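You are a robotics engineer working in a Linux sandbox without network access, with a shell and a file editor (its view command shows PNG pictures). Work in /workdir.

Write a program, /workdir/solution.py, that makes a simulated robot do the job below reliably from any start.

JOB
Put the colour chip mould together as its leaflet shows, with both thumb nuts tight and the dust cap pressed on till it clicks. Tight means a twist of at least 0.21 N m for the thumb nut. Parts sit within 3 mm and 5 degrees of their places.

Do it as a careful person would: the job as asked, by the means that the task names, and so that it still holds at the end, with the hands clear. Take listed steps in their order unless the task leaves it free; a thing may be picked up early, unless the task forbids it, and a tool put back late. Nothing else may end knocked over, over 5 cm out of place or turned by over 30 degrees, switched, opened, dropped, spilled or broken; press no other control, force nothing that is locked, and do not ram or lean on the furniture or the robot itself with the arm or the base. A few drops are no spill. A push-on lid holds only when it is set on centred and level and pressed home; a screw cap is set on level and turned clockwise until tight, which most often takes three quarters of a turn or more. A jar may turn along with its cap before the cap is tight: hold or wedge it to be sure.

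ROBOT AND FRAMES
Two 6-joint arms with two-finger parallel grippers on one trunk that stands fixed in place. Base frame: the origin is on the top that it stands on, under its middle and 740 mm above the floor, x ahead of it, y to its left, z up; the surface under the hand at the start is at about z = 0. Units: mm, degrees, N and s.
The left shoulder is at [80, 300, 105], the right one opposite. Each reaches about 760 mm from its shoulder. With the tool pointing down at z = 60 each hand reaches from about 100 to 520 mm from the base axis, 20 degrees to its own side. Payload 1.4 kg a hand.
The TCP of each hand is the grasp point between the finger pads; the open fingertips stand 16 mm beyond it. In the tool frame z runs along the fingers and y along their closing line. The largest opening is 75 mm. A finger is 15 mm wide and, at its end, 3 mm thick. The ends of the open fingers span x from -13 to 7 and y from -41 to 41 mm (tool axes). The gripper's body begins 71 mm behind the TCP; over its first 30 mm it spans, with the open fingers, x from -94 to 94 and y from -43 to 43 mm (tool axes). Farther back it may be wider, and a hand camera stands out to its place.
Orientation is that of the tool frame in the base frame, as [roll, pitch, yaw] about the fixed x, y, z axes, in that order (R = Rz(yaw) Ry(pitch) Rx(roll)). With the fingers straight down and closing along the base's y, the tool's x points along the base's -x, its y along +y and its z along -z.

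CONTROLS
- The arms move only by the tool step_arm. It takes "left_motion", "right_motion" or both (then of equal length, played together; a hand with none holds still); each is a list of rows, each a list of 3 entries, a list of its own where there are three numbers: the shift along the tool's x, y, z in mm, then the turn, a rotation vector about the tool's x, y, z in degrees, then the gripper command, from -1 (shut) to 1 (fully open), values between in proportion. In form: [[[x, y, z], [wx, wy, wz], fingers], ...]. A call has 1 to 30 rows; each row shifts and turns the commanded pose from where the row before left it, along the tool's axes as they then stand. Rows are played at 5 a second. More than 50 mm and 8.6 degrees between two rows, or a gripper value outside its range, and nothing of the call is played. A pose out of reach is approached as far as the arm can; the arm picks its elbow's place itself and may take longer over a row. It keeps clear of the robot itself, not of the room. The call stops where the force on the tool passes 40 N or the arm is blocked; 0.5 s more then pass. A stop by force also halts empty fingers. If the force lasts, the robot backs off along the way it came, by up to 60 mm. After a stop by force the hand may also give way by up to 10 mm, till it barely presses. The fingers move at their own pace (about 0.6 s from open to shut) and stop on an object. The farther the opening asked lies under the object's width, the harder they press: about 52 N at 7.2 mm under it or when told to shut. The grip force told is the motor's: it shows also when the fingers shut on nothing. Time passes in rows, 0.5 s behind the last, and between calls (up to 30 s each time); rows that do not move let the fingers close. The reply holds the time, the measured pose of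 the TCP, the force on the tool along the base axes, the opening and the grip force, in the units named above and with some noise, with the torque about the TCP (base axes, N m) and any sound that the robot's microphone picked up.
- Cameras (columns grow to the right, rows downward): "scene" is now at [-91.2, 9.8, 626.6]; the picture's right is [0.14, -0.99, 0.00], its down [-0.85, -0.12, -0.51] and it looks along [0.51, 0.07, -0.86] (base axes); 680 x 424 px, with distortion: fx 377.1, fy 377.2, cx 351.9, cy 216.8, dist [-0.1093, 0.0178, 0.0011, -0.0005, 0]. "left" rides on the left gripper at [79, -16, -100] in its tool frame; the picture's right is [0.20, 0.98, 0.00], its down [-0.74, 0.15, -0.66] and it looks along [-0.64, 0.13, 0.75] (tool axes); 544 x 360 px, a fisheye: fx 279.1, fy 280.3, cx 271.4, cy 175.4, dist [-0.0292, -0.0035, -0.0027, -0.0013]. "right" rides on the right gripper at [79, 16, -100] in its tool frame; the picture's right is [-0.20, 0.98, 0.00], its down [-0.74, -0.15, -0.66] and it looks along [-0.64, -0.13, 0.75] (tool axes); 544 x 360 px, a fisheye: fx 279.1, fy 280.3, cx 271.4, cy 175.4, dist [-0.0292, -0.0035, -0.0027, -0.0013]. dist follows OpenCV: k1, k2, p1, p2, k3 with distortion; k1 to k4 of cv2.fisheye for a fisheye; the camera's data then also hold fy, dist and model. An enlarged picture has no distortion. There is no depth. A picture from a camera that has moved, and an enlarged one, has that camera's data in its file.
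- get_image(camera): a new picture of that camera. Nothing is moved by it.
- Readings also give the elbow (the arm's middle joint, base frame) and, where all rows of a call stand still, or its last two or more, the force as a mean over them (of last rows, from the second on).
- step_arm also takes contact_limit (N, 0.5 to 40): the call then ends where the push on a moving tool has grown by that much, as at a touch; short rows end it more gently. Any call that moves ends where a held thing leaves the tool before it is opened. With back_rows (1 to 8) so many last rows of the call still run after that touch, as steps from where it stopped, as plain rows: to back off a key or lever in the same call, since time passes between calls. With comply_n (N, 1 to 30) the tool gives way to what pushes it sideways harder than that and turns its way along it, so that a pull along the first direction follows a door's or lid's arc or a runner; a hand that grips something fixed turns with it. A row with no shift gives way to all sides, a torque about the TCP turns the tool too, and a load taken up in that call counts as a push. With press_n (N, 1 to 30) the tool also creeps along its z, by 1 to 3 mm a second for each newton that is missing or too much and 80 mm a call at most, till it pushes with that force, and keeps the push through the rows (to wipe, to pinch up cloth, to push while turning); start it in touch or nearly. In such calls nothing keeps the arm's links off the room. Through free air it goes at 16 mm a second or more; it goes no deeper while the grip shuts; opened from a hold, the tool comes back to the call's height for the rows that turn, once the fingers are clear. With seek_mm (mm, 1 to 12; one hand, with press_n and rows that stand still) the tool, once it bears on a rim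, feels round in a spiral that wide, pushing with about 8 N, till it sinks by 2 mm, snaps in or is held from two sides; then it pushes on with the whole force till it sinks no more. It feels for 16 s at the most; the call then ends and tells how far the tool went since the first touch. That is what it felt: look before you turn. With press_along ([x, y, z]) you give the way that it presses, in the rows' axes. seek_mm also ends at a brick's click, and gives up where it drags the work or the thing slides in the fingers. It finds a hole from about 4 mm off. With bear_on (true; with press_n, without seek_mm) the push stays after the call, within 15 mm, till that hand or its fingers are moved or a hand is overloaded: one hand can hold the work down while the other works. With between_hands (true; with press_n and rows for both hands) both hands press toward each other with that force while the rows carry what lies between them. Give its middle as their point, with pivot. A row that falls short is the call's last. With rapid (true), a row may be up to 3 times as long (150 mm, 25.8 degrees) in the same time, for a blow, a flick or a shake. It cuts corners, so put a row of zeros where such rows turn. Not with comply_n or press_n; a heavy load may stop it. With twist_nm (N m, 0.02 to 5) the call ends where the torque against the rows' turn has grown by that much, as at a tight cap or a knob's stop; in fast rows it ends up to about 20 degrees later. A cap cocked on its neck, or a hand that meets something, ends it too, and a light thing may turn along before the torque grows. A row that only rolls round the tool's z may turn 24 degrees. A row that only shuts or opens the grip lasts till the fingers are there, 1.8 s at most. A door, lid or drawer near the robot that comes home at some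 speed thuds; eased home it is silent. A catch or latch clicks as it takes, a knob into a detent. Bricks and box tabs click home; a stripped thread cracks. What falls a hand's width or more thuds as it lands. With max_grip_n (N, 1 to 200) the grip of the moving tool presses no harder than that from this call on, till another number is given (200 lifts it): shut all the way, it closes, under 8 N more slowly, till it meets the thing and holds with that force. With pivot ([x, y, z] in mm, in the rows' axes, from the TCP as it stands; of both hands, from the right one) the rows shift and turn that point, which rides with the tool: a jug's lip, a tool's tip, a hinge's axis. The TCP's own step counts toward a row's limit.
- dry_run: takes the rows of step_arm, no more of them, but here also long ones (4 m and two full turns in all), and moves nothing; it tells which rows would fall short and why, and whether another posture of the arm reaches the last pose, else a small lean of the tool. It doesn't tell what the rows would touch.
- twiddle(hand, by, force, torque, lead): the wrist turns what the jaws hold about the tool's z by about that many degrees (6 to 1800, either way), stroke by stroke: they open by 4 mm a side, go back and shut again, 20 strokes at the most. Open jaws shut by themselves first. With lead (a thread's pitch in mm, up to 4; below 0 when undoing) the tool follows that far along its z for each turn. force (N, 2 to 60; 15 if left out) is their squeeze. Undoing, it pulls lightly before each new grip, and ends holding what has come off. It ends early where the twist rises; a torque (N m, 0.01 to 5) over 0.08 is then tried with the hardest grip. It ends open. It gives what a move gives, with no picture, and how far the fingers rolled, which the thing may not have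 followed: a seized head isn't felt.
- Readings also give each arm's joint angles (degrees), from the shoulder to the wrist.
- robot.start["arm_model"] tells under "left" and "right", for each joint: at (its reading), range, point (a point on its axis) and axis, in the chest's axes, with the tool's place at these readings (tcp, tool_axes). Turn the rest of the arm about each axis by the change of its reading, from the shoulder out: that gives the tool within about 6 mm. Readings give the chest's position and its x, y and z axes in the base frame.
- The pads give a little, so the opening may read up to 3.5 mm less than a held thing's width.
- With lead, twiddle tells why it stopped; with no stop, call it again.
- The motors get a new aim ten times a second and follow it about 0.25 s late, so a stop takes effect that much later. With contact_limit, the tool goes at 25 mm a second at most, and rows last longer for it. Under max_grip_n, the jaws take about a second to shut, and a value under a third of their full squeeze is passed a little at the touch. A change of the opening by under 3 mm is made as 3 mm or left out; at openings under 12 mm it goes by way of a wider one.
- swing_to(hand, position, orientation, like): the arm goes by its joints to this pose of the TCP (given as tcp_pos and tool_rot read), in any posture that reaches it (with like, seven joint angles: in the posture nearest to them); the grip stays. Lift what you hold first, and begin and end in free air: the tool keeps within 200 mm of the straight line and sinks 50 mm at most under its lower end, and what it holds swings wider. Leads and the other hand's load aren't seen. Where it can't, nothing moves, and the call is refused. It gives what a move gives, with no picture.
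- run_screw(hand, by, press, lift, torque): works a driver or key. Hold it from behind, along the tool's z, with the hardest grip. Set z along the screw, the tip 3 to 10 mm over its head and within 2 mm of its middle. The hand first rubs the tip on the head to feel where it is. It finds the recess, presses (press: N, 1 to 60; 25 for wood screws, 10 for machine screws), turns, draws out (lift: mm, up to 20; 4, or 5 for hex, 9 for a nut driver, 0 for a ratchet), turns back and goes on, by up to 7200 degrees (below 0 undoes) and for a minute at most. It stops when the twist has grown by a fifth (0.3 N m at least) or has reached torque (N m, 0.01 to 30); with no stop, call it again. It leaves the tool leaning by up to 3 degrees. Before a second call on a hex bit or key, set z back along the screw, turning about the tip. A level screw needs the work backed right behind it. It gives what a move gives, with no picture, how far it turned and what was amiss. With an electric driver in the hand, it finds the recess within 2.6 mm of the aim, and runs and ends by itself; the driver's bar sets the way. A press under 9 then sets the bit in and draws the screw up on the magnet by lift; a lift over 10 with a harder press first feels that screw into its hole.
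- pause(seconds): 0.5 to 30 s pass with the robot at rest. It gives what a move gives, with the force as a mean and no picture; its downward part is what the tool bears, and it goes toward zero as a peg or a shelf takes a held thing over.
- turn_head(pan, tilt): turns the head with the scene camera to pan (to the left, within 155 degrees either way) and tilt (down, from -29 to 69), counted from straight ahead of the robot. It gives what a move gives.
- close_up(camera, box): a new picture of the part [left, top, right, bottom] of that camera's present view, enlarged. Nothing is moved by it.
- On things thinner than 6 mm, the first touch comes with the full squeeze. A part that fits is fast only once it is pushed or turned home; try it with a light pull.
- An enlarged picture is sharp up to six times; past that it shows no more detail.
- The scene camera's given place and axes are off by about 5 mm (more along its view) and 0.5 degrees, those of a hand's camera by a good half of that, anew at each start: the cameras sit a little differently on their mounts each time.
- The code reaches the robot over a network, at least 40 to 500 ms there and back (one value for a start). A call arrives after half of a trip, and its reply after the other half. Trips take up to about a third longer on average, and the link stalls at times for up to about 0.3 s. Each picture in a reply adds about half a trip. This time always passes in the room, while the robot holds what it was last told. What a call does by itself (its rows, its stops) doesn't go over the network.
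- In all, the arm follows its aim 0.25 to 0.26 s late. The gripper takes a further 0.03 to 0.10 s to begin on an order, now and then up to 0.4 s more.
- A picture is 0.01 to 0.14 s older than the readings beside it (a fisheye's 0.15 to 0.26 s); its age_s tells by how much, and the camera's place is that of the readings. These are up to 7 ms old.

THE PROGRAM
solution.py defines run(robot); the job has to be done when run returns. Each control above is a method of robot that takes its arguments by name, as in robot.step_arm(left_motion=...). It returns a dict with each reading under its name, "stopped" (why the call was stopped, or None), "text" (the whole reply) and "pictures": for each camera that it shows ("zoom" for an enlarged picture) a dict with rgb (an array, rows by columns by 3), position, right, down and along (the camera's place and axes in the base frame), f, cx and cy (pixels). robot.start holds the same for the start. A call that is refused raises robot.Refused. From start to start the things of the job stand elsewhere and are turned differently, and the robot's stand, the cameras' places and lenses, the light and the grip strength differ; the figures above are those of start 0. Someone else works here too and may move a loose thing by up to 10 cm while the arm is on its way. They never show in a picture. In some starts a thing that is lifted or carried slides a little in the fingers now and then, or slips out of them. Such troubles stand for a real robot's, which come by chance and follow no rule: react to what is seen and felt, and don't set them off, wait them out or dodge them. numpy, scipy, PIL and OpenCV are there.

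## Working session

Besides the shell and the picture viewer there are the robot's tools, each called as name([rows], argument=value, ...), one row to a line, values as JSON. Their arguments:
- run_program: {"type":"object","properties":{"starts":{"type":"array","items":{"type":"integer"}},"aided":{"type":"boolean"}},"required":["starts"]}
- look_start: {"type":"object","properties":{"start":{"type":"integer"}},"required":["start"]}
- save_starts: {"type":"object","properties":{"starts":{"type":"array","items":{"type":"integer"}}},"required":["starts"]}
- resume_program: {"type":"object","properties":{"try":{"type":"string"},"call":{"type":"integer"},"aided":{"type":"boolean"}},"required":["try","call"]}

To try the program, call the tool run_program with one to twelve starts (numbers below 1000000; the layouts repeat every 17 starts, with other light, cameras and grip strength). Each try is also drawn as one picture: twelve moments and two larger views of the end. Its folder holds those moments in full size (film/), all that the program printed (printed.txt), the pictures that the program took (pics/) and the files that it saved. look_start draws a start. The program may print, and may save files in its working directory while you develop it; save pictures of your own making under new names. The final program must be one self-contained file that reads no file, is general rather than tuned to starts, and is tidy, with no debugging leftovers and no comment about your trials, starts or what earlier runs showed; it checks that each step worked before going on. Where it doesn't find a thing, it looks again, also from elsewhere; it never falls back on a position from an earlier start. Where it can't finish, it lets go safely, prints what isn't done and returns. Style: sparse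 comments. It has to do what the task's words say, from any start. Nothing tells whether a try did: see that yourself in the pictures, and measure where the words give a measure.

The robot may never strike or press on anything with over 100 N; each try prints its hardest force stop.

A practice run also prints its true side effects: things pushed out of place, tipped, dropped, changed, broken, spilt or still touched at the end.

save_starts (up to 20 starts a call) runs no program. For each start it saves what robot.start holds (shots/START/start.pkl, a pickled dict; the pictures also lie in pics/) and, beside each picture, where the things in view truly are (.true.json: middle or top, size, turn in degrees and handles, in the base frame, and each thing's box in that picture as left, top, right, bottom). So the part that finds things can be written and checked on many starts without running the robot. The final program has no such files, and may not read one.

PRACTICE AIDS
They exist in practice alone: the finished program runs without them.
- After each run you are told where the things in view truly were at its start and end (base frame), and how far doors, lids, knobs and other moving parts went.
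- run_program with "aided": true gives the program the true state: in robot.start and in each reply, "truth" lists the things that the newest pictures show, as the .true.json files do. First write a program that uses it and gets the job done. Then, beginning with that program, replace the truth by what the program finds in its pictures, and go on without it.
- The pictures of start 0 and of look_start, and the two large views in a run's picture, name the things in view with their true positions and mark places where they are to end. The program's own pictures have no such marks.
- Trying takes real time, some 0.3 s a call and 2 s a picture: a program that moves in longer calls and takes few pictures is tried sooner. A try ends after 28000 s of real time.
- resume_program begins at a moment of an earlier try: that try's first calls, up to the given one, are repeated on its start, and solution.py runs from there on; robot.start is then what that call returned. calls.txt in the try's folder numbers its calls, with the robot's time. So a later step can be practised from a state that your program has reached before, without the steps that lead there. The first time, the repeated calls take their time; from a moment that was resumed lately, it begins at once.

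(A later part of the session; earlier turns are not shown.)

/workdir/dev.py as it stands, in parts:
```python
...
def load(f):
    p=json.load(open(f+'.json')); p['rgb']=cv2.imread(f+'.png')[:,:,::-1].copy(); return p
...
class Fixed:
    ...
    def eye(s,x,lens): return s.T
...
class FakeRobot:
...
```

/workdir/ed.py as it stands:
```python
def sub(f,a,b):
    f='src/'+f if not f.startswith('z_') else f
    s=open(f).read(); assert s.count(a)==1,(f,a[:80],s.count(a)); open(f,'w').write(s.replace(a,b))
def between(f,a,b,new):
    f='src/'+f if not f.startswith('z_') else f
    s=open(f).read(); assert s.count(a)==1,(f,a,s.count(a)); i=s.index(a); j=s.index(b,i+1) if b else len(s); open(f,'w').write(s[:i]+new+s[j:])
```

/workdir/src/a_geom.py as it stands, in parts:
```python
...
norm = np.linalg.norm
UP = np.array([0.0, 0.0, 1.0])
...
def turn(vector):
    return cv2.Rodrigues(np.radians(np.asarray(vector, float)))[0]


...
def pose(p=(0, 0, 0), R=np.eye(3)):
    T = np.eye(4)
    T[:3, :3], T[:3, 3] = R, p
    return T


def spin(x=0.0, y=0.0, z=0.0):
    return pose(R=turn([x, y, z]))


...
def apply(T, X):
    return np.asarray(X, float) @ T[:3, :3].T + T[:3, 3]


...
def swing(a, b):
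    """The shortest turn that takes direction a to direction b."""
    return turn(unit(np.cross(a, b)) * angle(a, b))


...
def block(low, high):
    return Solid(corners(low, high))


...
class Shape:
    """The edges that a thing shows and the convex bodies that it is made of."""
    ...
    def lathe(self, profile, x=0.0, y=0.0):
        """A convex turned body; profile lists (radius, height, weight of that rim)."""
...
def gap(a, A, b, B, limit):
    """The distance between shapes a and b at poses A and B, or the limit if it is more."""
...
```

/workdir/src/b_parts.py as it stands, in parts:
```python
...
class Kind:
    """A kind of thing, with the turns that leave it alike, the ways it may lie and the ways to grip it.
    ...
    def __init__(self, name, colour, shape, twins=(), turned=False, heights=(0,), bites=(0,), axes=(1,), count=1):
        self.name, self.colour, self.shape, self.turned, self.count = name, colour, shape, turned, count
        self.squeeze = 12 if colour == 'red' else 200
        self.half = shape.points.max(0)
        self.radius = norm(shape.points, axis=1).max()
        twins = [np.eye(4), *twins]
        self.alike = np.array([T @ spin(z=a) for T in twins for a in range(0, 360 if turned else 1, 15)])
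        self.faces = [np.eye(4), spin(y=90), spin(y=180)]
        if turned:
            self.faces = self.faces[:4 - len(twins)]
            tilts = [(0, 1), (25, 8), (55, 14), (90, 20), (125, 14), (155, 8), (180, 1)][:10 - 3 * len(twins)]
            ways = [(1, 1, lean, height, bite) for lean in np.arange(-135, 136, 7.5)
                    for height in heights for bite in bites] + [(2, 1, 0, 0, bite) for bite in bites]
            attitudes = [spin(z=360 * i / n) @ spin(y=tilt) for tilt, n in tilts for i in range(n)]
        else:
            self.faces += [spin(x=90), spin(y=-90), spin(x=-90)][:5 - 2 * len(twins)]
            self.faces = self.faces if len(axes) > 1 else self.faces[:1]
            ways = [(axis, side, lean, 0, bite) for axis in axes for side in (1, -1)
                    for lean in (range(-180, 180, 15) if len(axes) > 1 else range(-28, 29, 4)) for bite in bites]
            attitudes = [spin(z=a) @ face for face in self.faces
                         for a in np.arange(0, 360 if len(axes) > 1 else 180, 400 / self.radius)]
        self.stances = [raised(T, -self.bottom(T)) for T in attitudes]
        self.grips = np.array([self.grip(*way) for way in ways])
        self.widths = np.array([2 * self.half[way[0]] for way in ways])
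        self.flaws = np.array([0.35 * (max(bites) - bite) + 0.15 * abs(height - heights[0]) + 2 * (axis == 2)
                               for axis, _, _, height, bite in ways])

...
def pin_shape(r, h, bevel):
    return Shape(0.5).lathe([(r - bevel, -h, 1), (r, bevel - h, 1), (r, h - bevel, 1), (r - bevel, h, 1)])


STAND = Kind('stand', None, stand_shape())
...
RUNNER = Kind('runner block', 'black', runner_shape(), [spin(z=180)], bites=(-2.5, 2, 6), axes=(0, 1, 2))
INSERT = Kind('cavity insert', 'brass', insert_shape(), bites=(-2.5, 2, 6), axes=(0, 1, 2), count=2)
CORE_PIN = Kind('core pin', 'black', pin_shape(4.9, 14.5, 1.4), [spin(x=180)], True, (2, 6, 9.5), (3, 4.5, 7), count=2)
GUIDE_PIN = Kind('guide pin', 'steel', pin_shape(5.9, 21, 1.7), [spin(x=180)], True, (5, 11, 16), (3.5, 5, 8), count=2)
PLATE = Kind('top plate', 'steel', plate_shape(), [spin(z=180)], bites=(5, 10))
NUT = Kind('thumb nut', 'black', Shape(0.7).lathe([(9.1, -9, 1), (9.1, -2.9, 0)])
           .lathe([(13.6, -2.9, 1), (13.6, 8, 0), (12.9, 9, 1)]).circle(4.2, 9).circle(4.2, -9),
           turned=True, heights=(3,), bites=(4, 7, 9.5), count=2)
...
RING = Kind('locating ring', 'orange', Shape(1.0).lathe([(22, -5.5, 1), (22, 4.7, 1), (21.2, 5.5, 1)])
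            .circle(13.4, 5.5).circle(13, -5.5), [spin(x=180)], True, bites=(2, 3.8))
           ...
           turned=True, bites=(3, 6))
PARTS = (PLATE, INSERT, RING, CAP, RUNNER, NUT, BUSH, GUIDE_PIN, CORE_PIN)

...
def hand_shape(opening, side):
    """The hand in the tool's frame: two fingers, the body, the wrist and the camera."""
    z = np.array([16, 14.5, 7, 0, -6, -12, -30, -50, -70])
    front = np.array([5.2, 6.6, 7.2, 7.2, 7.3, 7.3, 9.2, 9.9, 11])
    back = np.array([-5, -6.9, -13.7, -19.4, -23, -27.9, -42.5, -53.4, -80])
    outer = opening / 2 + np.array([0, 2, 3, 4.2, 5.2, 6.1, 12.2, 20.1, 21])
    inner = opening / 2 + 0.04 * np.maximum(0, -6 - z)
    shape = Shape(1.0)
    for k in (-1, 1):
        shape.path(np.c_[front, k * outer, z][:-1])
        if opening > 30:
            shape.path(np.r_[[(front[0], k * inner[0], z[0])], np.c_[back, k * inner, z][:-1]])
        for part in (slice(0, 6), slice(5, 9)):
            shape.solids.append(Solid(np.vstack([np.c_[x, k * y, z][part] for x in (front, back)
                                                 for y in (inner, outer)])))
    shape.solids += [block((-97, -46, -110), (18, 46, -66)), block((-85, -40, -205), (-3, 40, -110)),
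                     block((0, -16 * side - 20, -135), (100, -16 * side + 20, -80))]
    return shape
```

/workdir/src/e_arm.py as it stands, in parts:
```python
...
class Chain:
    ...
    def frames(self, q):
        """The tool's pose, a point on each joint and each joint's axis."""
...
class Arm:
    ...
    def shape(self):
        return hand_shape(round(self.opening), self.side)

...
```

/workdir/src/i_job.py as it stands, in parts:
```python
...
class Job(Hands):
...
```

```bash
cd /workdir; cat > t.py <<'E'
from dev import *
import re
D=pickle.load(open('runs/023_start26/dry.pkl','rb'))
J=Job(FakeRobot(9));arm=J.arms[0];ch=arm.chain
print(ch.point,ch.range,ch.links,ch.wrist,ch.at)
bad=[];good=[]
for q,r in D:
    m=re.search(r'\(row (\d+): ([^;]*);',r['text'])
    if m:
        i=int(m.group(1))-1;bad.append((q[i],i,m.group(2)));good+=list(q[:i])
    else: good+=list(q)
print(Counter(b[2] for b in bad),len(good))
for q,i,w in sorted(bad,key=lambda b:b[0][0]):
    T,P,A=ch.frames(q)
    print(i,q.round(),'tcp',T[:3,3].round(),'elbow',P[2].round())
pickle.dump((bad,good),open('v/bg.pkl','wb'))
E
python3 t.py | cut -c1-150
```

```text
[[ 60.  300.1  64. ]
 [ 80.  300.  104.9]
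 [194.2 299.3 343. ]
 [446.3 297.7 351.3]
 [482.8 297.5 275.7]
 [441.9 297.5 242. ]] [[-148.    173.  ]
 [ -88.    118.  ]
 [  35.75  175.  ]
 [ -88.     88.  ]
 [   2.    178.  ]
 [-118.    118.  ]] [264.07 252.24  74.08] [ -44.     -0.04 -166.28] [ 0.35 25.63 76.25 80.41 89.61  0.44]
Counter({"the arm would meet the robot's body": 125}) 11349
28 [ -57.   -2.  132.   78.   85. -113.] tcp [114. 431.  35.] elbow [ 65. 308. 369.]
28 [-57. -20. 132.  85. 100.  77.] tcp [125. 376.  85.] elbow [ 22. 243. 354.]
27 [-54. -11. 137.  80.  98. -79.] tcp [ 61. 412.  64.] elbow [ 41. 275. 364.]
25 [-51. -15. 138.  74. 100. -15.] tcp [ 80. 387.  63.] elbow [ 29. 263. 360.]
29 [-50. -23. 155.  50. 114. -79.] tcp [ 58. 462.  19.] elbow [  7. 237. 348.]
28 [-46. -17. 146.  70. 113. -72.] tcp [ 48. 435.  53.] elbow [ 21. 260. 358.]
28 [-46. -22. 157.  21. 131. -10.] tcp [104. 507.  25.] elbow [  4. 243. 349.]
29 [-41. -17. 147.  51. 126.  31.] tcp [104. 442.  23.] elbow [ 17. 263. 357.]
27 [-33. -22. 149.  68.  71.   5.] tcp [134. 280.  41.] elbow [ -7. 257. 349.]
26 [-32. -21. 129.  84.  95.  56.] tcp [159. 337. 101.] elbow [ -2. 261. 352.]
26 [-23.  -4. 137.  73.  66.  -3.] tcp [162. 273.  61.] elbow [ 60. 300. 368.]
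29 [-22. -12. 136.  77. 102.  13.] tcp [122. 351.  69.] elbow [ 26. 286. 363.]
28 [-22. -18. 134.  82. 117.  -4.] tcp [100. 401. 105.] elbow [  2. 277. 356.]
29 [-14.  -8. 130.  85.  93. -19.] tcp [128. 341.  93.] elbow [ 45. 296. 367.]
26 [ -9. -15. 137.  82.  91. 114.] tcp [174. 282.  54.] elbow [ 10. 292. 359.]
29 [ -7. -15. 129.  85.  91.  49.] tcp [158. 280.  97.] elbow [ 13. 295. 360.]
25 [ -5. -16. 142.  71. 118. -28.] tcp [132. 403.  73.] elbow [  5. 295. 358.]
29 [ -2. -21. 162.  46.  52.  54.] tcp [142. 174.  18.] elbow [-13. 297. 352.]
29 [  0. -23. 137.  85. 108. -63.] tcp [133. 389. 101.] elbow [-25. 300. 347.]
26 [  3. -16. 131.  84.  76.  14.] tcp [134. 245. 103.] elbow [  7. 302. 359.]
29 [ 22.  -9. 142.  75. 128. -92.] tcp [216. 384.  83.] elbow [ 38. 309. 365.]
26 [ 26.  -5. 138.  63. 123.  -3.] tcp [206. 332.  53.] elbow [ 59. 301. 368.]
28 [ 27. -19. 141.  85.  60.  55.] tcp [ 63. 172. 107.] elbow [  3. 329. 355.]
29 [ 29.   2. 157.  55. 122. -40.] tcp [145. 382.  14.] elbow [ 86. 286. 369.]
29 [ 32. -17. 153.  75. 137. -40.] tcp [168. 398.  97.] elbow [ 11. 331. 357.]
27 [ 33. -16. 134.  84. 120.  26.] tcp [154. 320. 102.] elbow [ 15. 329. 358.]
28 [ 36. -21. 135.  85.  82.  87.] tcp [ 98. 191.  85.] elbow [  0. 343. 352.]
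28 [ 36. -23. 137.  85.  63. -66.] tcp [ 93. 226.  81.] elbow [ -6. 348. 349.]
27 [ 41.   2. 137.  67.  82.   3.] tcp [112. 224.  28.] elbow [ 81. 282. 369.]
28 [ 42. -14. 147.  43. 137.  -0.] tcp [250. 295.  48.] elbow [ 28. 329. 361.]
24 [ 42. -12. 135.  69. 123.   8.] tcp [202. 285.  74.] elbow [ 36. 322. 364.]
28 [ 43. -24. 151.  73. 143. 110.] tcp [198. 318.  47.] elbow [ -5. 360. 346.]
28 [ 44. -17. 141.  53. 111. -11.] tcp [215. 246.  43.] elbow [ 19. 340. 357.]
28 [ 44. -15. 145.  73. 135.  -9.] tcp [193. 342.  94.] elbow [ 25. 334. 360.]
29 [ 44.   2. 150.  63. 124. -93.] tcp [214. 329.  25.] elbow [ 80. 281. 369.]
27 [ 45. -10. 140.  78. 114. 100.] tcp [146. 254.  35.] elbow [ 43. 317. 365.]
25 [ 46.  -3. 139.  67.  60.  11.] tcp [ 62. 166.  54.] elbow [ 63. 297. 369.]
28 [  48.  -21.  142.   83.  121. -105.] tcp [218. 306.  95.] elbow [ 12. 355. 352.]
29 [ 57. -14. 151.  52.  37.  82.] tcp [ 4. 95. 88.] elbow [ 36. 336. 361.]
29 [ 58. -23. 136.  80. 118.  -7.] tcp [170. 281. 106.] elbow [ 16. 371. 348.]
26 [ 59. -12. 138.  70.  92.  12.] tcp [103. 221.  49.] elbow [ 43. 328. 364.]
29 [ 62. -19. 150.  53.  50.  18.] tcp [  6. 151.  51.] elbow [ 30. 357. 355.]
26 [ 65.  -9. 138.  66.  43. -16.] tcp [  8. 147.  81.] elbow [ 51. 319. 366.]
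28 [ 66. -26. 145.  66. 118.  70.] tcp [143. 217.  37.] elbow [ 21. 387. 342.]
24 [ 67. -14. 137.  51.  58.  86.] tcp [28. 56. 89.] elbow [ 43. 340. 361.]
27 [ 67. -17. 136.  79. 106.  43.] tcp [107. 234.  70.] elbow [ 37. 355. 357.]
23 [ 68.  -4. 125.  45.  42. 100.] tcp [ 28. -23. 147.] elbow [ 60. 300. 368.]
28 [ 69. -26. 144.  69.  99.  27.] tcp [ 95. 224.  46.] elbow [ 25. 391. 342.]
29 [ 71. -26. 135.  85.  74. -33.] tcp [ 58. 231.  96.] elbow [ 29. 391. 342.]
27 [ 71.  14. 119.  37.  57. 111.] tcp [ 52. -71.  49.] elbow [ 87. 219. 361.]
29 [ 74.  -8. 136.  82.  77.  43.] tcp [ 16. 215.  81.] elbow [ 55. 316. 366.]
27 [  74.  -22.  147.   63.  114. -105.] tcp [201. 197.  49.] elbow [ 39. 374. 350.]
28 [ 74. -18. 150.  52. 126. -74.] tcp [225. 205.  55.] elbow [ 44. 358. 357.]
22 [ 75.   6. 119.  36.  40. 104.] tcp [ -3. -71. 141.] elbow [ 72. 254. 367.]
28 [ 76. -19. 134.  73.  82. -79.] tcp [112. 168.  66.] elbow [ 44. 366. 354.]
27 [ 77.  -5. 131.  74. 136.  21.] tcp [193. 204.  96.] elbow [ 60. 301. 368.]
25 [ 80.  11. 101.  72.  72.  -7.] tcp [61. 34. 98.] elbow [ 73. 231. 364.]
17 [82. 14. 86. 78. 45. 94.] tcp [-38. -63. 215.] elbow [ 72. 216. 361.]
12 [83. 16. 76. 80. 42. 54.] tcp [-44. -52. 248.] elbow [ 72. 207. 358.]
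14 [84. 15. 81. 79. 60. 48.] tcp [-15. -38. 193.] elbow [ 70. 212. 360.]
21 [ 84.   1. 114.  45.  81.  93.] tcp [ 27. -59. 105.] elbow [ 63. 276. 369.]
13 [ 84.  16.  76.  80.  47. -13.] tcp [-13. -32. 205.] elbow [ 69. 210. 359.]
26 [ 84. -18. 136.  78.  79. -56.] tcp [ 72. 207.  65.] elbow [ 54. 359. 357.]
11 [85. 17. 76. 80. 82. 57.] tcp [ 30. -51. 169.] elbow [ 68. 203. 357.]
16 [86. 10. 86. 79. 79. 17.] tcp [ 37.   2. 162.] elbow [ 65. 235. 365.]
9 [86. 18. 76. 80. 54. 41.] tcp [-36. -44. 202.] elbow [ 68. 197. 355.]
26 [ 86. -21. 135.  61. 139.  13.] tcp [189. 163. 111.] elbow [ 55. 374. 352.]
13 [ 86.  16.  76.  80.  53. -23.] tcp [ -4. -32. 191.] elbow [ 66. 209. 359.]
20 [ 86.  10.  93.  75.  72. -65.] tcp [ 68.  -6. 123.] elbow [ 65. 235. 365.]
11 [ 86.  17.  76.  80.  45. -42.] tcp [-15. -42. 189.] elbow [ 66. 203. 357.]
15 [ 87.  15.  81.  81.  67. 103.] tcp [-24. -63. 186.] elbow [ 65. 214. 360.]
12 [87. 16. 76. 80. 45.  2.] tcp [-42. -27. 213.] elbow [ 65. 206. 358.]
12 [87. 16. 76. 80. 45. 50.] tcp [-65. -40. 239.] elbow [ 65. 206. 358.]
12 [87. 16. 76. 80. 84. 58.] tcp [ 24. -49. 171.] elbow [ 65. 206. 358.]
15 [88. 15. 81. 77. 63.  7.] tcp [-12. -25. 173.] elbow [ 62. 213. 360.]
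11 [88. 17. 76. 80. 73. 64.] tcp [-18. -53. 182.] elbow [ 63. 203. 357.]
13 [ 89.  16.  76.  80.  38. -93.] tcp [-34. -71. 203.] elbow [ 62. 209. 359.]
13 [ 89.  16.  76.  80.  61. -16.] tcp [ -6. -27. 183.] elbow [ 61. 209. 359.]
28 [  90.    7.  145.   57.  129. -103.] tcp [198. 159.  20.] elbow [ 60. 248. 367.]
11 [90. 17. 76. 80. 57. 78.] tcp [-67. -57. 214.] elbow [ 60. 203. 357.]
11 [91. 17. 76. 80. 60. 40.] tcp [-55. -32. 197.] elbow [ 58. 203. 357.]
12 [91. 16. 76. 80. 66. 87.] tcp [-54. -63. 200.] elbow [ 58. 206. 358.]
13 [ 92.  16.  76.  80.  51. -86.] tcp [-20. -64. 182.] elbow [ 58. 209. 359.]
11 [92. 17. 76. 80. 53. -7.] tcp [-44. -22. 189.] elbow [ 57. 203. 357.]
10 [92. 18. 76. 80. 52.  7.] tcp [-58. -21. 194.] elbow [ 57. 200. 356.]
10 [92. 18. 76. 80. 55. 66.] tcp [-81. -44. 212.] elbow [ 56. 200. 356.]
10 [ 92.  18.  76.  80. 109.  48.] tcp [ 68. -44. 156.] elbow [ 56. 200. 356.]
12 [ 93.  16.  76.  80.  56. -56.] tcp [-20. -42. 174.] elbow [ 55. 206. 358.]
13 [ 93.  16.  76.  80. 104.  42.] tcp [ 55. -38. 167.] elbow [ 55. 209. 359.]
15 [ 93.  11.  82.  81.  84. -41.] tcp [ 53.  -9. 165.] elbow [ 56. 230. 364.]
11 [ 94.  17.  76.  80.  66. -18.] tcp [-17. -25. 168.] elbow [ 53. 203. 357.]
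13 [94. 16. 76. 80. 66. 47.] tcp [-61. -29. 197.] elbow [ 54. 209. 359.]
10 [ 94.  18.  76.  80.  68. -17.] tcp [-14. -26. 163.] elbow [ 53. 200. 356.]
11 [94. 17. 76. 80. 71. 81.] tcp [-63. -54. 188.] elbow [ 53. 203. 357.]
14 [94. 14. 79. 81. 89. -4.] tcp [ 36. -15. 165.] elbow [ 54. 215. 361.]
11 [94. 17. 76. 80. 78. 40.] tcp [-26. -32. 170.] elbow [ 53. 203. 357.]
11 [ 94.  17.  76.  80.  79. -18.] tcp [ 16. -28. 161.] elbow [ 53. 203. 357.]
11 [ 95.  17.  76.  80.  60. -54.] tcp [-22. -40. 167.] elbow [ 52. 203. 357.]
20 [ 95.   8.  93.  57. 107.  32.] tcp [ 51. -67. 142.] elbow [ 55. 243. 366.]
11 [ 96.  17.  76.  80.  70. -96.] tcp [  8. -74. 160.] elbow [ 51. 203. 357.]
12 [96. 16. 76. 80. 86. -7.] tcp [ 21. -25. 164.] elbow [ 51. 206. 358.]
12 [ 96.  16.  76.  80.  63. -88.] tcp [-17. -63. 167.] elbow [ 50. 206. 358.]
25 [ 96. -11. 113.  61.  93. -98.] tcp [ 81.  -2. 149.] elbow [ 64. 332. 364.]
11 [ 96.  17.  76.  80.  76. -80.] tcp [ 20. -63. 158.] elbow [ 49. 203. 357.]
12 [ 97.  16.  76.  80.  87. -86.] tcp [ 50. -70. 167.] elbow [ 49. 207. 358.]
11 [ 98.  17.  76.  80. 126.  51.] tcp [ 83. -49. 174.] elbow [ 47. 204. 357.]
11 [98. 17. 76. 80. 75. 91.] tcp [-77. -54. 181.] elbow [ 46. 204. 357.]
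11 [99. 17. 76. 80. 66. 30.] tcp [-76. -14. 184.] elbow [ 45. 204. 357.]
29 [ 99. -10. 134.  77. 142.   5.] tcp [171. 178. 124.] elbow [ 64. 325. 365.]
29 [100.  15. 105.  36. 137.  13.] tcp [108. -86.  95.] elbow [ 44. 213. 360.]
13 [ 101.   16.   76.   80.   87. -104.] tcp [ 22. -81. 173.] elbow [ 43. 211. 359.]
13 [101.  16.  76.  80.  99.  87.] tcp [-28. -58. 168.] elbow [ 43. 211. 359.]
11 [101.  17.  76.  80. 102. -63.] tcp [ 62. -58. 174.] elbow [ 41. 205. 357.]
11 [102.  17.  76.  80. 100. -96.] tcp [ 56. -82. 176.] elbow [ 41. 205. 357.]
12 [103.  16.  76.  80.  94. -25.] tcp [ 17. -30. 166.] elbow [ 39. 208. 358.]
12 [103.  16.  76.  80.  98. -38.] tcp [ 33. -38. 170.] elbow [ 39. 208. 358.]
13 [105.  16.  76.  80.  89. -43.] tcp [ -0. -34. 168.] elbow [ 37. 212. 359.]
12 [107.  16.  76.  80. 128. -94.] tcp [ 81. -90. 230.] elbow [ 32. 210. 358.]
13 [108.  16.  76.  80. 144. -80.] tcp [108. -81. 276.] elbow [ 33. 213. 359.]
12 [108.  16.  76.  80. 122. -12.] tcp [ 50. -38. 193.] elbow [ 31. 211. 358.]
13 [108.  16.  76.  80. 116. -16.] tcp [ 35. -35. 189.] elbow [ 31. 214. 359.]
13 [109.  16.  76.  80. 116. -43.] tcp [ 43. -49. 199.] elbow [ 30. 214. 359.]
13 [111.  16.  76.  80. 121.   4.] tcp [ 22. -32. 189.] elbow [ 28. 215. 359.]
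13 [111.  16.  76.  80. 120. -15.] tcp [ 28. -36. 195.] elbow [ 27. 215. 359.]
13 [114.  16.  76.  80. 128. -86.] tcp [ 41. -84. 235.] elbow [ 23. 217. 359.]
```

```bash
cd /workdir; cat > t.py <<'E'
from dev import *
bad,good=pickle.load(open('v/bg.pkl','rb'))
J=Job(FakeRobot(9));arm=J.arms[0];ch=arm.chain
def seg(X,a,b):
    t=np.clip((X-a)@(b-a)/((b-a)@(b-a)),0,1);return norm(X-a-t[:,None]*(b-a),axis=1)
H=hand_shape(60,1)
names=['f','f','f','f','body','wrist','cam']
def feats(q):
    T,P,A=ch.frames(q);out=[]
    for a,b in ((np.array([60,300,0.]),np.array([60,300,105.])),(P[1],P[2]),(np.array([0,0,0.]),np.array([0,0,600.]))):
        d=[seg(apply(T,s.skin),a,b).min() for s in H.solids]
        out.append([min(d[:4]),*d[4:],seg(np.linspace(P[2],P[3],12),a,b).min() if a is not P[1] else 999,seg(P[3:5],a,b).min()])
    return np.array(out)
B=np.array([feats(q) for q,_,_ in bad]);G=np.array([feats(q) for q in good if q[2]>100 or q[0]>70])
print('good min (rows: foot, upper, pole; cols: fingers, body, wrist, cam, fore, wristpts)');print(G.min(0).round());print(np.percentile(G,.3,axis=0).round())
for (q,i,w),f in sorted(zip(bad,B),key=lambda b:b[0][0][0]):
    if q[2]>100: print(q.round(),f[0,:4].round(),f[1,:4].round(),f[1,5].round(),f[2,:4].round())
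print(np.sort(B[:,2,:4].min(1)).round())
E
python3 t.py | cut -c1-170
```

```text
good min (rows: foot, upper, pole; cols: fingers, body, wrist, cam, fore, wristpts)
[[ 62.  63.  69.  44. 134. 138.]
 [ 48.  43.  49.  19.   0. 115.]
 [  0.   2.   1.   0.   7.  14.]]
[[ 74.  79. 102.  62. 174. 182.]
 [ 60.  59.  83.  31.   0. 156.]
 [  6.   4.   1.   2.  11.  27.]]
[ -57.   -2.  132.   78.   85. -113.] [104. 112. 148. 154.] [ 84.  91. 116. 135.] 220.0 [399. 392. 423. 459.]
[-57. -20. 132.  85. 100.  77.] [ 65.  95. 137. 133.] [ 48.  73. 105. 115.] 210.0 [361. 365. 390. 376.]
[-54. -11. 137.  80.  98. -79.] [ 72.  89. 126. 114.] [ 53.  69. 100.  94.] 197.0 [374. 377. 402. 411.]
[-51. -15. 138.  74. 100. -15.] [ 62.  74. 119.  61.] [50. 54. 96. 15.] 202.0 [365. 364. 394. 315.]
[-50. -23. 155.  50. 114. -79.] [ 88.  90.  96. 107.] [81. 71. 77. 90.] 157.0 [386. 384. 384. 408.]
[-46. -17. 146.  70. 113. -72.] [ 69.  76.  97. 103.] [53. 57. 78. 89.] 174.0 [367. 368. 382. 406.]
[-46. -22. 157.  21. 131. -10.] [155. 132. 133.  48.] [149. 115. 115.  46.] 152.0 [454. 427. 395. 351.]
[-41. -17. 147.  51. 126.  31.] [114. 100. 122.  39.] [ 98.  83. 104.  37.] 183.0 [420. 401. 394. 318.]
[-33. -22. 149.  68.  71.   5.] [44. 43. 80. 43.] [33. 26. 62. 18.] 166.0 [290. 304. 341. 243.]
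[-32. -21. 129.  84.  95.  56.] [ 72. 102. 148. 135.] [ 52.  74. 111. 114.] 222.0 [353. 348. 375. 294.]
[-23.  -4. 137.  73.  66.  -3.] [ 79.  87. 128.  70.] [ 69.  67. 107.  23.] 208.0 [291. 322. 364. 278.]
[-22. -12. 136.  77. 102.  13.] [ 69.  88. 134.  70.] [ 65.  68. 109.  11.] 207.0 [340. 338. 365. 278.]
[-22. -18. 134.  82. 117.  -4.] [ 72.  79. 125.  81.] [54. 58. 99. 15.] 205.0 [353. 347. 357. 305.]
[-14.  -8. 130.  85.  93. -19.] [ 54.  99. 148. 104.] [ 39.  67. 110.  22.] 216.0 [327. 332. 356. 331.]
[ -9. -15. 137.  82.  91. 114.] [ 71.  82. 122. 146.] [ 52.  60.  91. 127.] 195.0 [297. 301. 326. 323.]
[ -7. -15. 129.  85.  91.  49.] [ 65. 102. 149. 135.] [ 47.  71. 109. 108.] 220.0 [310. 316. 346. 239.]
[ -5. -16. 142.  71. 118. -28.] [ 69.  71. 102.  82.] [53. 56. 81. 56.] 190.0 [353. 346. 329. 349.]
[ -2. -21. 162.  46.  52.  54.] [ 71.  64.  64. 100.] [80. 51. 47. 83.] 132.0 [205. 242. 285. 185.]
[  0. -23. 137.  85. 108. -63.] [ 65.  81. 119. 110.] [47. 62. 92. 86.] 189.0 [309. 299. 302. 361.]
[  3. -16. 131.  84.  76.  14.] [ 62.  89. 138. 113.] [ 45.  61. 105.  57.] 212.0 [247. 262. 297. 224.]
[ 22.  -9. 142.  75. 128. -92.] [ 77.  71.  98. 152.] [ 60.  52.  77. 133.] 183.0 [332. 296. 256. 364.]
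[ 26.  -5. 138.  63. 123.  -3.] [112. 108. 139.  48.] [ 95.  90. 119.  25.] 209.0 [310. 294. 257. 288.]
[ 27. -19. 141.  85.  60.  55.] [ 62.  71. 105. 131.] [ 45.  53.  82. 112.] 175.0 [154. 183. 226. 132.]
[ 29.   2. 157.  55. 122. -40.] [49. 54. 63. 65.] [58. 41. 48. 50.] 148.0 [292. 263. 228. 310.]
[ 32. -17. 153.  75. 137. -40.] [58. 60. 67. 80.] [48. 44. 49. 58.] 134.0 [318. 281. 219. 314.]
[ 33. -16. 134.  84. 120.  26.] [ 79.  87. 132.  65.] [ 61.  67. 107.   8.] 202.0 [274. 254. 221. 234.]
[ 36. -21. 135.  85.  82.  87.] [ 69.  88. 128. 141.] [ 51.  67. 100. 124.] 197.0 [203. 203. 230. 124.]
[ 36. -23. 137.  85.  63. -66.] [ 57.  66. 114.  64.] [43. 42. 82. 43.] 191.0 [190. 174. 205. 269.]
[ 41.   2. 137.  67.  82.   3.] [ 73.  99. 139.  54.] [ 85.  80. 117.  20.] 210.0 [201. 207. 218. 219.]
[ 42. -14. 147.  43. 137.  -0.] [138. 124. 143.  40.] [127. 105. 123.  20.] 183.0 [300. 274. 208. 263.]
[ 42. -12. 135.  69. 123.   8.] [116. 110. 143.  43.] [ 97.  90. 123.  17.] 215.0 [268. 250. 203. 244.]
[ 43. -24. 151.  73. 143. 110.] [ 64.  65.  74. 106.] [54. 47. 55. 89.] 150.0 [312. 274. 208. 207.]
[ 44. -17. 141.  53. 111. -11.] [126. 119. 142.  45.] [107.  99. 123.  29.] 201.0 [245. 235. 206. 245.]
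[ 44. -15. 145.  73. 135.  -9.] [68. 69. 92. 71.] [53. 52. 72. 16.] 177.0 [288. 259. 198. 271.]
[ 44.   2. 150.  63. 124. -93.] [ 60.  52.  80. 131.] [ 56.  53.  63. 116.] 166.0 [280. 243. 201. 311.]
[ 45. -10. 140.  78. 114. 100.] [ 62.  80. 113. 124.] [ 50.  60.  91. 104.] 190.0 [250. 223. 196. 139.]
[ 46.  -3. 139.  67.  60.  11.] [ 91.  90. 124.  92.] [ 75.  71. 103.  52.] 206.0 [142. 159. 184. 174.]
[  48.  -21.  142.   83.  121. -105.] [ 71.  56.  95. 151.] [ 51.  37.  68. 133.] 176.0 [259. 225. 182. 298.]
[ 57. -14. 151.  52.  37.  82.] [110. 107. 113. 169.] [100.  90.  94. 150.] 172.0 [ 60.  97. 144.  67.]
[ 58. -23. 136.  80. 118.  -7.] [ 70.  75. 119.  79.] [53. 55. 95. 20.] 202.0 [217. 195. 155. 236.]
[ 59. -12. 138.  70.  92.  12.] [ 78.  90. 131.  56.] [ 72.  70. 109.  24.] 209.0 [170. 171. 168. 187.]
[ 62. -19. 150.  53.  50.  18.] [ 90.  81. 102.  88.] [78. 62. 82. 56.] 176.0 [104. 111. 142. 153.]
[ 65.  -9. 138.  66.  43. -16.] [125. 118. 143.  56.] [106.  99. 123.  28.] 210.0 [ 84.  74. 112. 158.]
[ 66. -26. 145.  66. 118.  70.] [ 66.  67.  92. 101.] [47. 47. 74. 84.] 184.0 [185. 168. 141. 146.]
[ 67. -14. 137.  51.  58.  86.] [166. 169. 175. 222.] [146. 149. 155. 201.] 212.0 [ 34.  66. 108.  25.]
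[ 67. -17. 136.  79. 106.  43.] [ 65.  76. 123.  80.] [50. 54. 93. 62.] 202.0 [182. 171. 138. 170.]
[ 68.  -4. 125.  45.  42. 100.] [233. 227. 234. 295.] [214. 207. 205. 255.] 235.0 [ 2. 52. 99. 17.]
[ 69. -26. 144.  69.  99.  27.] [ 69.  63. 101.  48.] [51. 45. 83. 38.] 187.0 [166. 164. 153. 187.]
[ 71. -26. 135.  85.  74. -33.] [ 63.  82. 130.  79.] [51. 58. 98. 18.] 201.0 [155. 136. 149. 233.]
[ 71.  14. 119.  37.  57. 111.] [272. 264. 269. 337.] [255. 241. 220. 290.] 243.0 [45. 51. 83. 89.]
[ 74.  -8. 136.  82.  77.  43.] [ 61.  84. 124. 123.] [ 47.  56.  89. 100.] 198.0 [138. 133. 119. 137.]
[  74.  -22.  147.   63.  114. -105.] [ 77.  73.  91. 144.] [ 58.  55.  72. 128.] 180.0 [170. 150. 124. 221.]
[ 74. -18. 150.  52. 126. -74.] [110. 111. 117. 128.] [ 96.  91.  97. 111.] 175.0 [191. 155. 114. 229.]
[ 75.   6. 119.  36.  40. 104.] [286. 278. 278. 335.] [264. 252. 222. 281.] 244.0 [ 8. 14. 59. 36.]
[ 76. -19. 134.  73.  82. -79.] [101. 111. 140. 126.] [ 82.  92. 118. 108.] 218.0 [110.  97. 112. 203.]
[ 77.  -5. 131.  74. 136.  21.] [136. 129. 159.  54.] [116. 109. 138.  31.] 223.0 [180. 152.  83. 165.]
[ 80.  11. 101.  72.  72.  -7.] [258. 255. 288. 182.] [221. 206. 211. 121.] 252.0 [32. 41. 61. 61.]
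[ 84.   1. 114.  45.  81.  93.] [285. 284. 289. 332.] [262. 252. 224. 286.] 248.0 [17. 12. 40. 12.]
[ 84. -18. 136.  78.  79. -56.] [ 63.  76. 122.  85.] [45. 55. 94. 65.] 206.0 [117.  98. 107. 200.]
[ 86. -21. 135.  61. 139.  13.] [150. 141. 163.  59.] [131. 122. 144.  41.] 215.0 [141. 113.  75. 164.]
[  90.    7.  145.   57.  129. -103.] [ 99.  89. 112. 172.] [ 91.  84.  95. 153.] 190.0 [155. 133.  75. 154.]
[ 96. -11. 113.  61.  93. -98.] [238. 242. 255. 269.] [214. 215. 212. 236.] 249.0 [ 4.  5. 11. 80.]
[ 99. -10. 134.  77. 142.   5.] [109. 107. 134.  80.] [ 91.  88. 112.  25.] 212.0 [135. 100.  67. 175.]
[100.  15. 105.  36. 137.  13.] [336. 318. 328. 250.] [289. 262. 231. 216.] 252.0 [70. 39.  3.  4.]
[  1.   1.   1.   1.   1.   1.   1.   1.   1.   2.   2.   2.   2.   2.   2.   2.   2.   2.   2.   2.   2.   2.   2.   2.   2.   2.   2.   3.   3.   3.   3.   3.   3.
   3.   3.   3.   3.   3.   3.   3.   3.   4.   4.   4.   4.   4.   4.   4.   4.   4.   4.   5.   5.   5.   5.   5.   5.   5.   6.   6.   6.   7.   8.   8.   9.  12.
  25.  32.  45.  60.  67.  74.  75.  75.  83.  97.  98. 104. 114. 119. 124. 124. 132. 136. 138. 139. 141. 142. 153. 155. 168. 174. 182. 185. 198. 201. 201. 203. 206.
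 207. 208. 219. 221. 224. 228. 239. 243. 256. 257. 278. 278. 294. 297. 299. 305. 315. 318. 327. 329. 351. 361. 367. 374. 384. 392.]
```

```bash
cd /workdir; grep -h "  go" runs/021_start23/log.txt | awk 'NR%25==0' | cut -c1-150 | head -20; grep -n -m3 -B1 -A8 "FALSE" runs/021_start23/log.txt | cut -c1-200; ls runs/021_start23 | grep state; ls runs/021_start17 runs/021_start20 runs/021_start26| grep state
```

```text
  496   go [ 253.9 -218.8   65.1] miss [-0.  -0.1  1. ] [-0.4  0.8  0. ] lag [3.2 2.9 3.1]
  717   go [ 450.2 -248.1   86. ] miss [-0.5  0.4 -1.8] [-0.1  0.8  0. ] lag [0.7 1.6 4.5]
  941   go [ 174.1 -360.2   72.9] miss [-0.7 -0.1 -3.2] [0.  0.1 0. ] lag [ 0.6 -0.8 -1.5]
25-  233 scan core pin 20 [[484.0, 45.0, 14.0], [448.0, -79.0, 22.0]]
26:  253 SURVEY missing [] off [10.4 -2.7  0. ] FALSE thumb nut [300.  202.4  16.1]
27-  254   grip left 70 -> 70.0 0.0
28-  260   o17 fingers score 0.85 seen 192 sur 8 d [ 0.4 -2.3 -2.5] [0.8 0.2 0.4] at [236.4 -93.7 131.1] 
29-  261   o18 bolster score 0.60 seen 825 sur 7 d [-13.2   7.4 -13.9] [ 1.5 -1.2 -3.5] at [ 242.1 -180.3   16.1] TRUE [ 245 -185   42] t0 y-90.0
30-  263   grip left 40 -> 39.9 0.0
31-  266   o19 fingers score 0.85 seen 221 sur 6 d [-0.7  0.3  0.5] [0.2 0.  0.2] at [221.7 -99.2 150.7] 
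32-  266   o20 bolster score 0.63 seen 1076 sur 26 d [3.1 3.3 2.3] [-0.4  0.7  0.8] at [ 258.3 -183.3   32.3] TRUE [ 245 -185   42] t0 y-90.0
33-  268   grip left 15 -> 15.0 0.1
34-  271   o21 fingers score 0.83 seen 111 sur 81 d [-1.3  1.6  0.5] [-0.3 -0.1  0.2] at [ 251.1 -118.   124.4] 
state_132.pkl
state_166.pkl
state_194.pkl
state_240.pkl
state_275.pkl
state_308.pkl
state_310.pkl
state_345.pkl
state_376.pkl
state_64.pkl
state_97.pkl
state_106.pkl
state_146.pkl
state_200.pkl
state_74.pkl
state_127.pkl
state_160.pkl
state_231.pkl
state_65.pkl
state_67.pkl
```

```bash
cd /workdir; cat > e1.py <<'E'
from ed import *
sub('b_parts.py','''            ways = [(1, 1, lean, height, bite) for lean in np.arange(-135, 136, 7.5)
                    for height in heights for bite in bites] + [(2, 1, 0, 0, bite) for bite in bites]
''','''            ways = [(1, 1, lean, height, bite) for lean in np.arange(-142.5, 143, 7.5) for height in heights
                    for bite in bites if bite > 2 or np.abs(turn([0, lean, 0])[0, ::2]) @ (5.1, bite) > 2.8]
            ways += [(2, 1, 0, 0, bite) for bite in bites if bite >= 2]
''')
sub('b_parts.py','''                    for lean in (range(-180, 180, 15) if len(axes) > 1 else range(-28, 29, 4)) for bite in bites]''',
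'''                    for lean in (np.arange(-180, 180, 7.5) if len(axes) > 1 else range(-28, 29, 4)) for bite in bites]''')
sub('b_parts.py',"for bite in bites if bite > 2 or","for bite in bites if bite >= 2 or")
sub('b_parts.py',"""CORE_PIN = Kind('core pin', 'black', pin_shape(4.9, 14.5, 1.4), [spin(x=180)], True, (2, 6, 9.5), (3, 4.5, 7), count=2)
GUIDE_PIN = Kind('guide pin', 'steel', pin_shape(5.9, 21, 1.7), [spin(x=180)], True, (5, 11, 16), (3.5, 5, 8), count=2)
""","""CORE_PIN = Kind('core pin', 'black', pin_shape(4.9, 14.5, 1.4), [spin(x=180)], True,
                heights=(2, 6, 9.5), bites=(0, 1.5, 3, 4.5, 7), count=2)
GUIDE_PIN = Kind('guide pin', 'steel', pin_shape(5.9, 21, 1.7), [spin(x=180)], True,
                 heights=(5, 11, 16), bites=(1, 2.2, 3.5, 5, 8), count=2)
""")
sub('b_parts.py',"""    shape.solids += [block((-97, -46, -110), (18, 46, -66)), block((-85, -40, -205), (-3, 40, -110)),
                     block((0, -16 * side - 20, -135), (100, -16 * side + 20, -80))]""",
"""    shape.solids += [block((-108, -46, -110), (18, 46, -66)), block((-85, -40, -205), (-3, 40, -110)),
                     block((0, -16 * side - 20, -135), (99, -16 * side + 20, -82))]""")
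sub('b_parts.py',"PARTS = (PLATE,","UPPER_ARM = Shape(4.0).lathe([(30, -55, 0), (62, -20, 0), (62, 264, 0)])\nPARTS = (PLATE,")
E
python3 e1.py; cat > t.py <<'E'
from dev import *
bad,good=pickle.load(open('v/bg.pkl','rb'))
J=Job(FakeRobot(9));arm=J.arms[0];ch=arm.chain
def own(q):
    T,P,A=ch.frames(q)
    return gap(hand_shape(50,1),T,UPPER_ARM,pose(P[1],swing(UP,P[2]-P[1])),30),gap(hand_shape(50,1),T,Shape(4,STAND.shape.solids[1:]),np.eye(4),30)
B=np.array([own(q) for q,_,_ in bad]);G=np.array([own(q) for q in good[::3] if q[2]>115])
print(np.sort(B.min(1)).round());print([(G.min(1)<t).mean().round(2) for t in(-20,-10,0,5,10)])
for (q,_,_),b in zip(bad,B):
    if b.min()>0: print(q.round(),b)
print(len(CORE_PIN.grips),len(RUNNER.grips),len(RING.grips))
E
python3 t.py
```

```text
[-52. -49. -46. -46. -45. -43. -43. -42. -41. -41. -41. -41. -41. -41. -41. -41. -41. -41. -40. -40. -40. -40. -40. -40. -40. -39. -39. -39. -39. -39. -39. -39. -39.
 -39. -39. -38. -38. -38. -38. -38. -38. -37. -37. -37. -37. -37. -37. -36. -36. -36. -36. -36. -35. -35. -35. -35. -35. -34. -34. -34. -34. -34. -33. -33. -33. -33.
 -32. -32. -32. -31. -31. -31. -31. -31. -31. -30. -30. -30. -30. -29. -29. -29. -29. -28. -28. -28. -23. -23. -21. -20. -19. -19. -16. -16. -16. -16. -15. -15. -14.
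 -13. -13. -12. -11. -11. -10.  -9.  -9.  -9.  -8.  -8.  -7.  -7.  -7.  -7.  -6.  -6.  -6.  -5.   7.   8.  15.  20.  22.  22.  26.]
[np.float64(0.04), np.float64(0.07), np.float64(0.12), np.float64(0.16), np.float64(0.18)]
[ 74. -18. 150.  52. 126. -74.] [26.21 27.89]
[-50. -23. 155.  50. 114. -79.] [ 6.71 16.84]
[ 57. -14. 151.  52.  37.  82.] [22.95 20.42]
[ 71.  14. 119.  37.  57. 111.] [30.    7.65]
[  90.    7.  145.   57.  129. -103.] [14.81 18.17]
[ 76. -19. 134.  73.  82. -79.] [22.39 30.  ]
[ -57.   -2.  132.   78.   85. -113.] [25.34 21.84]
504 864 80
```

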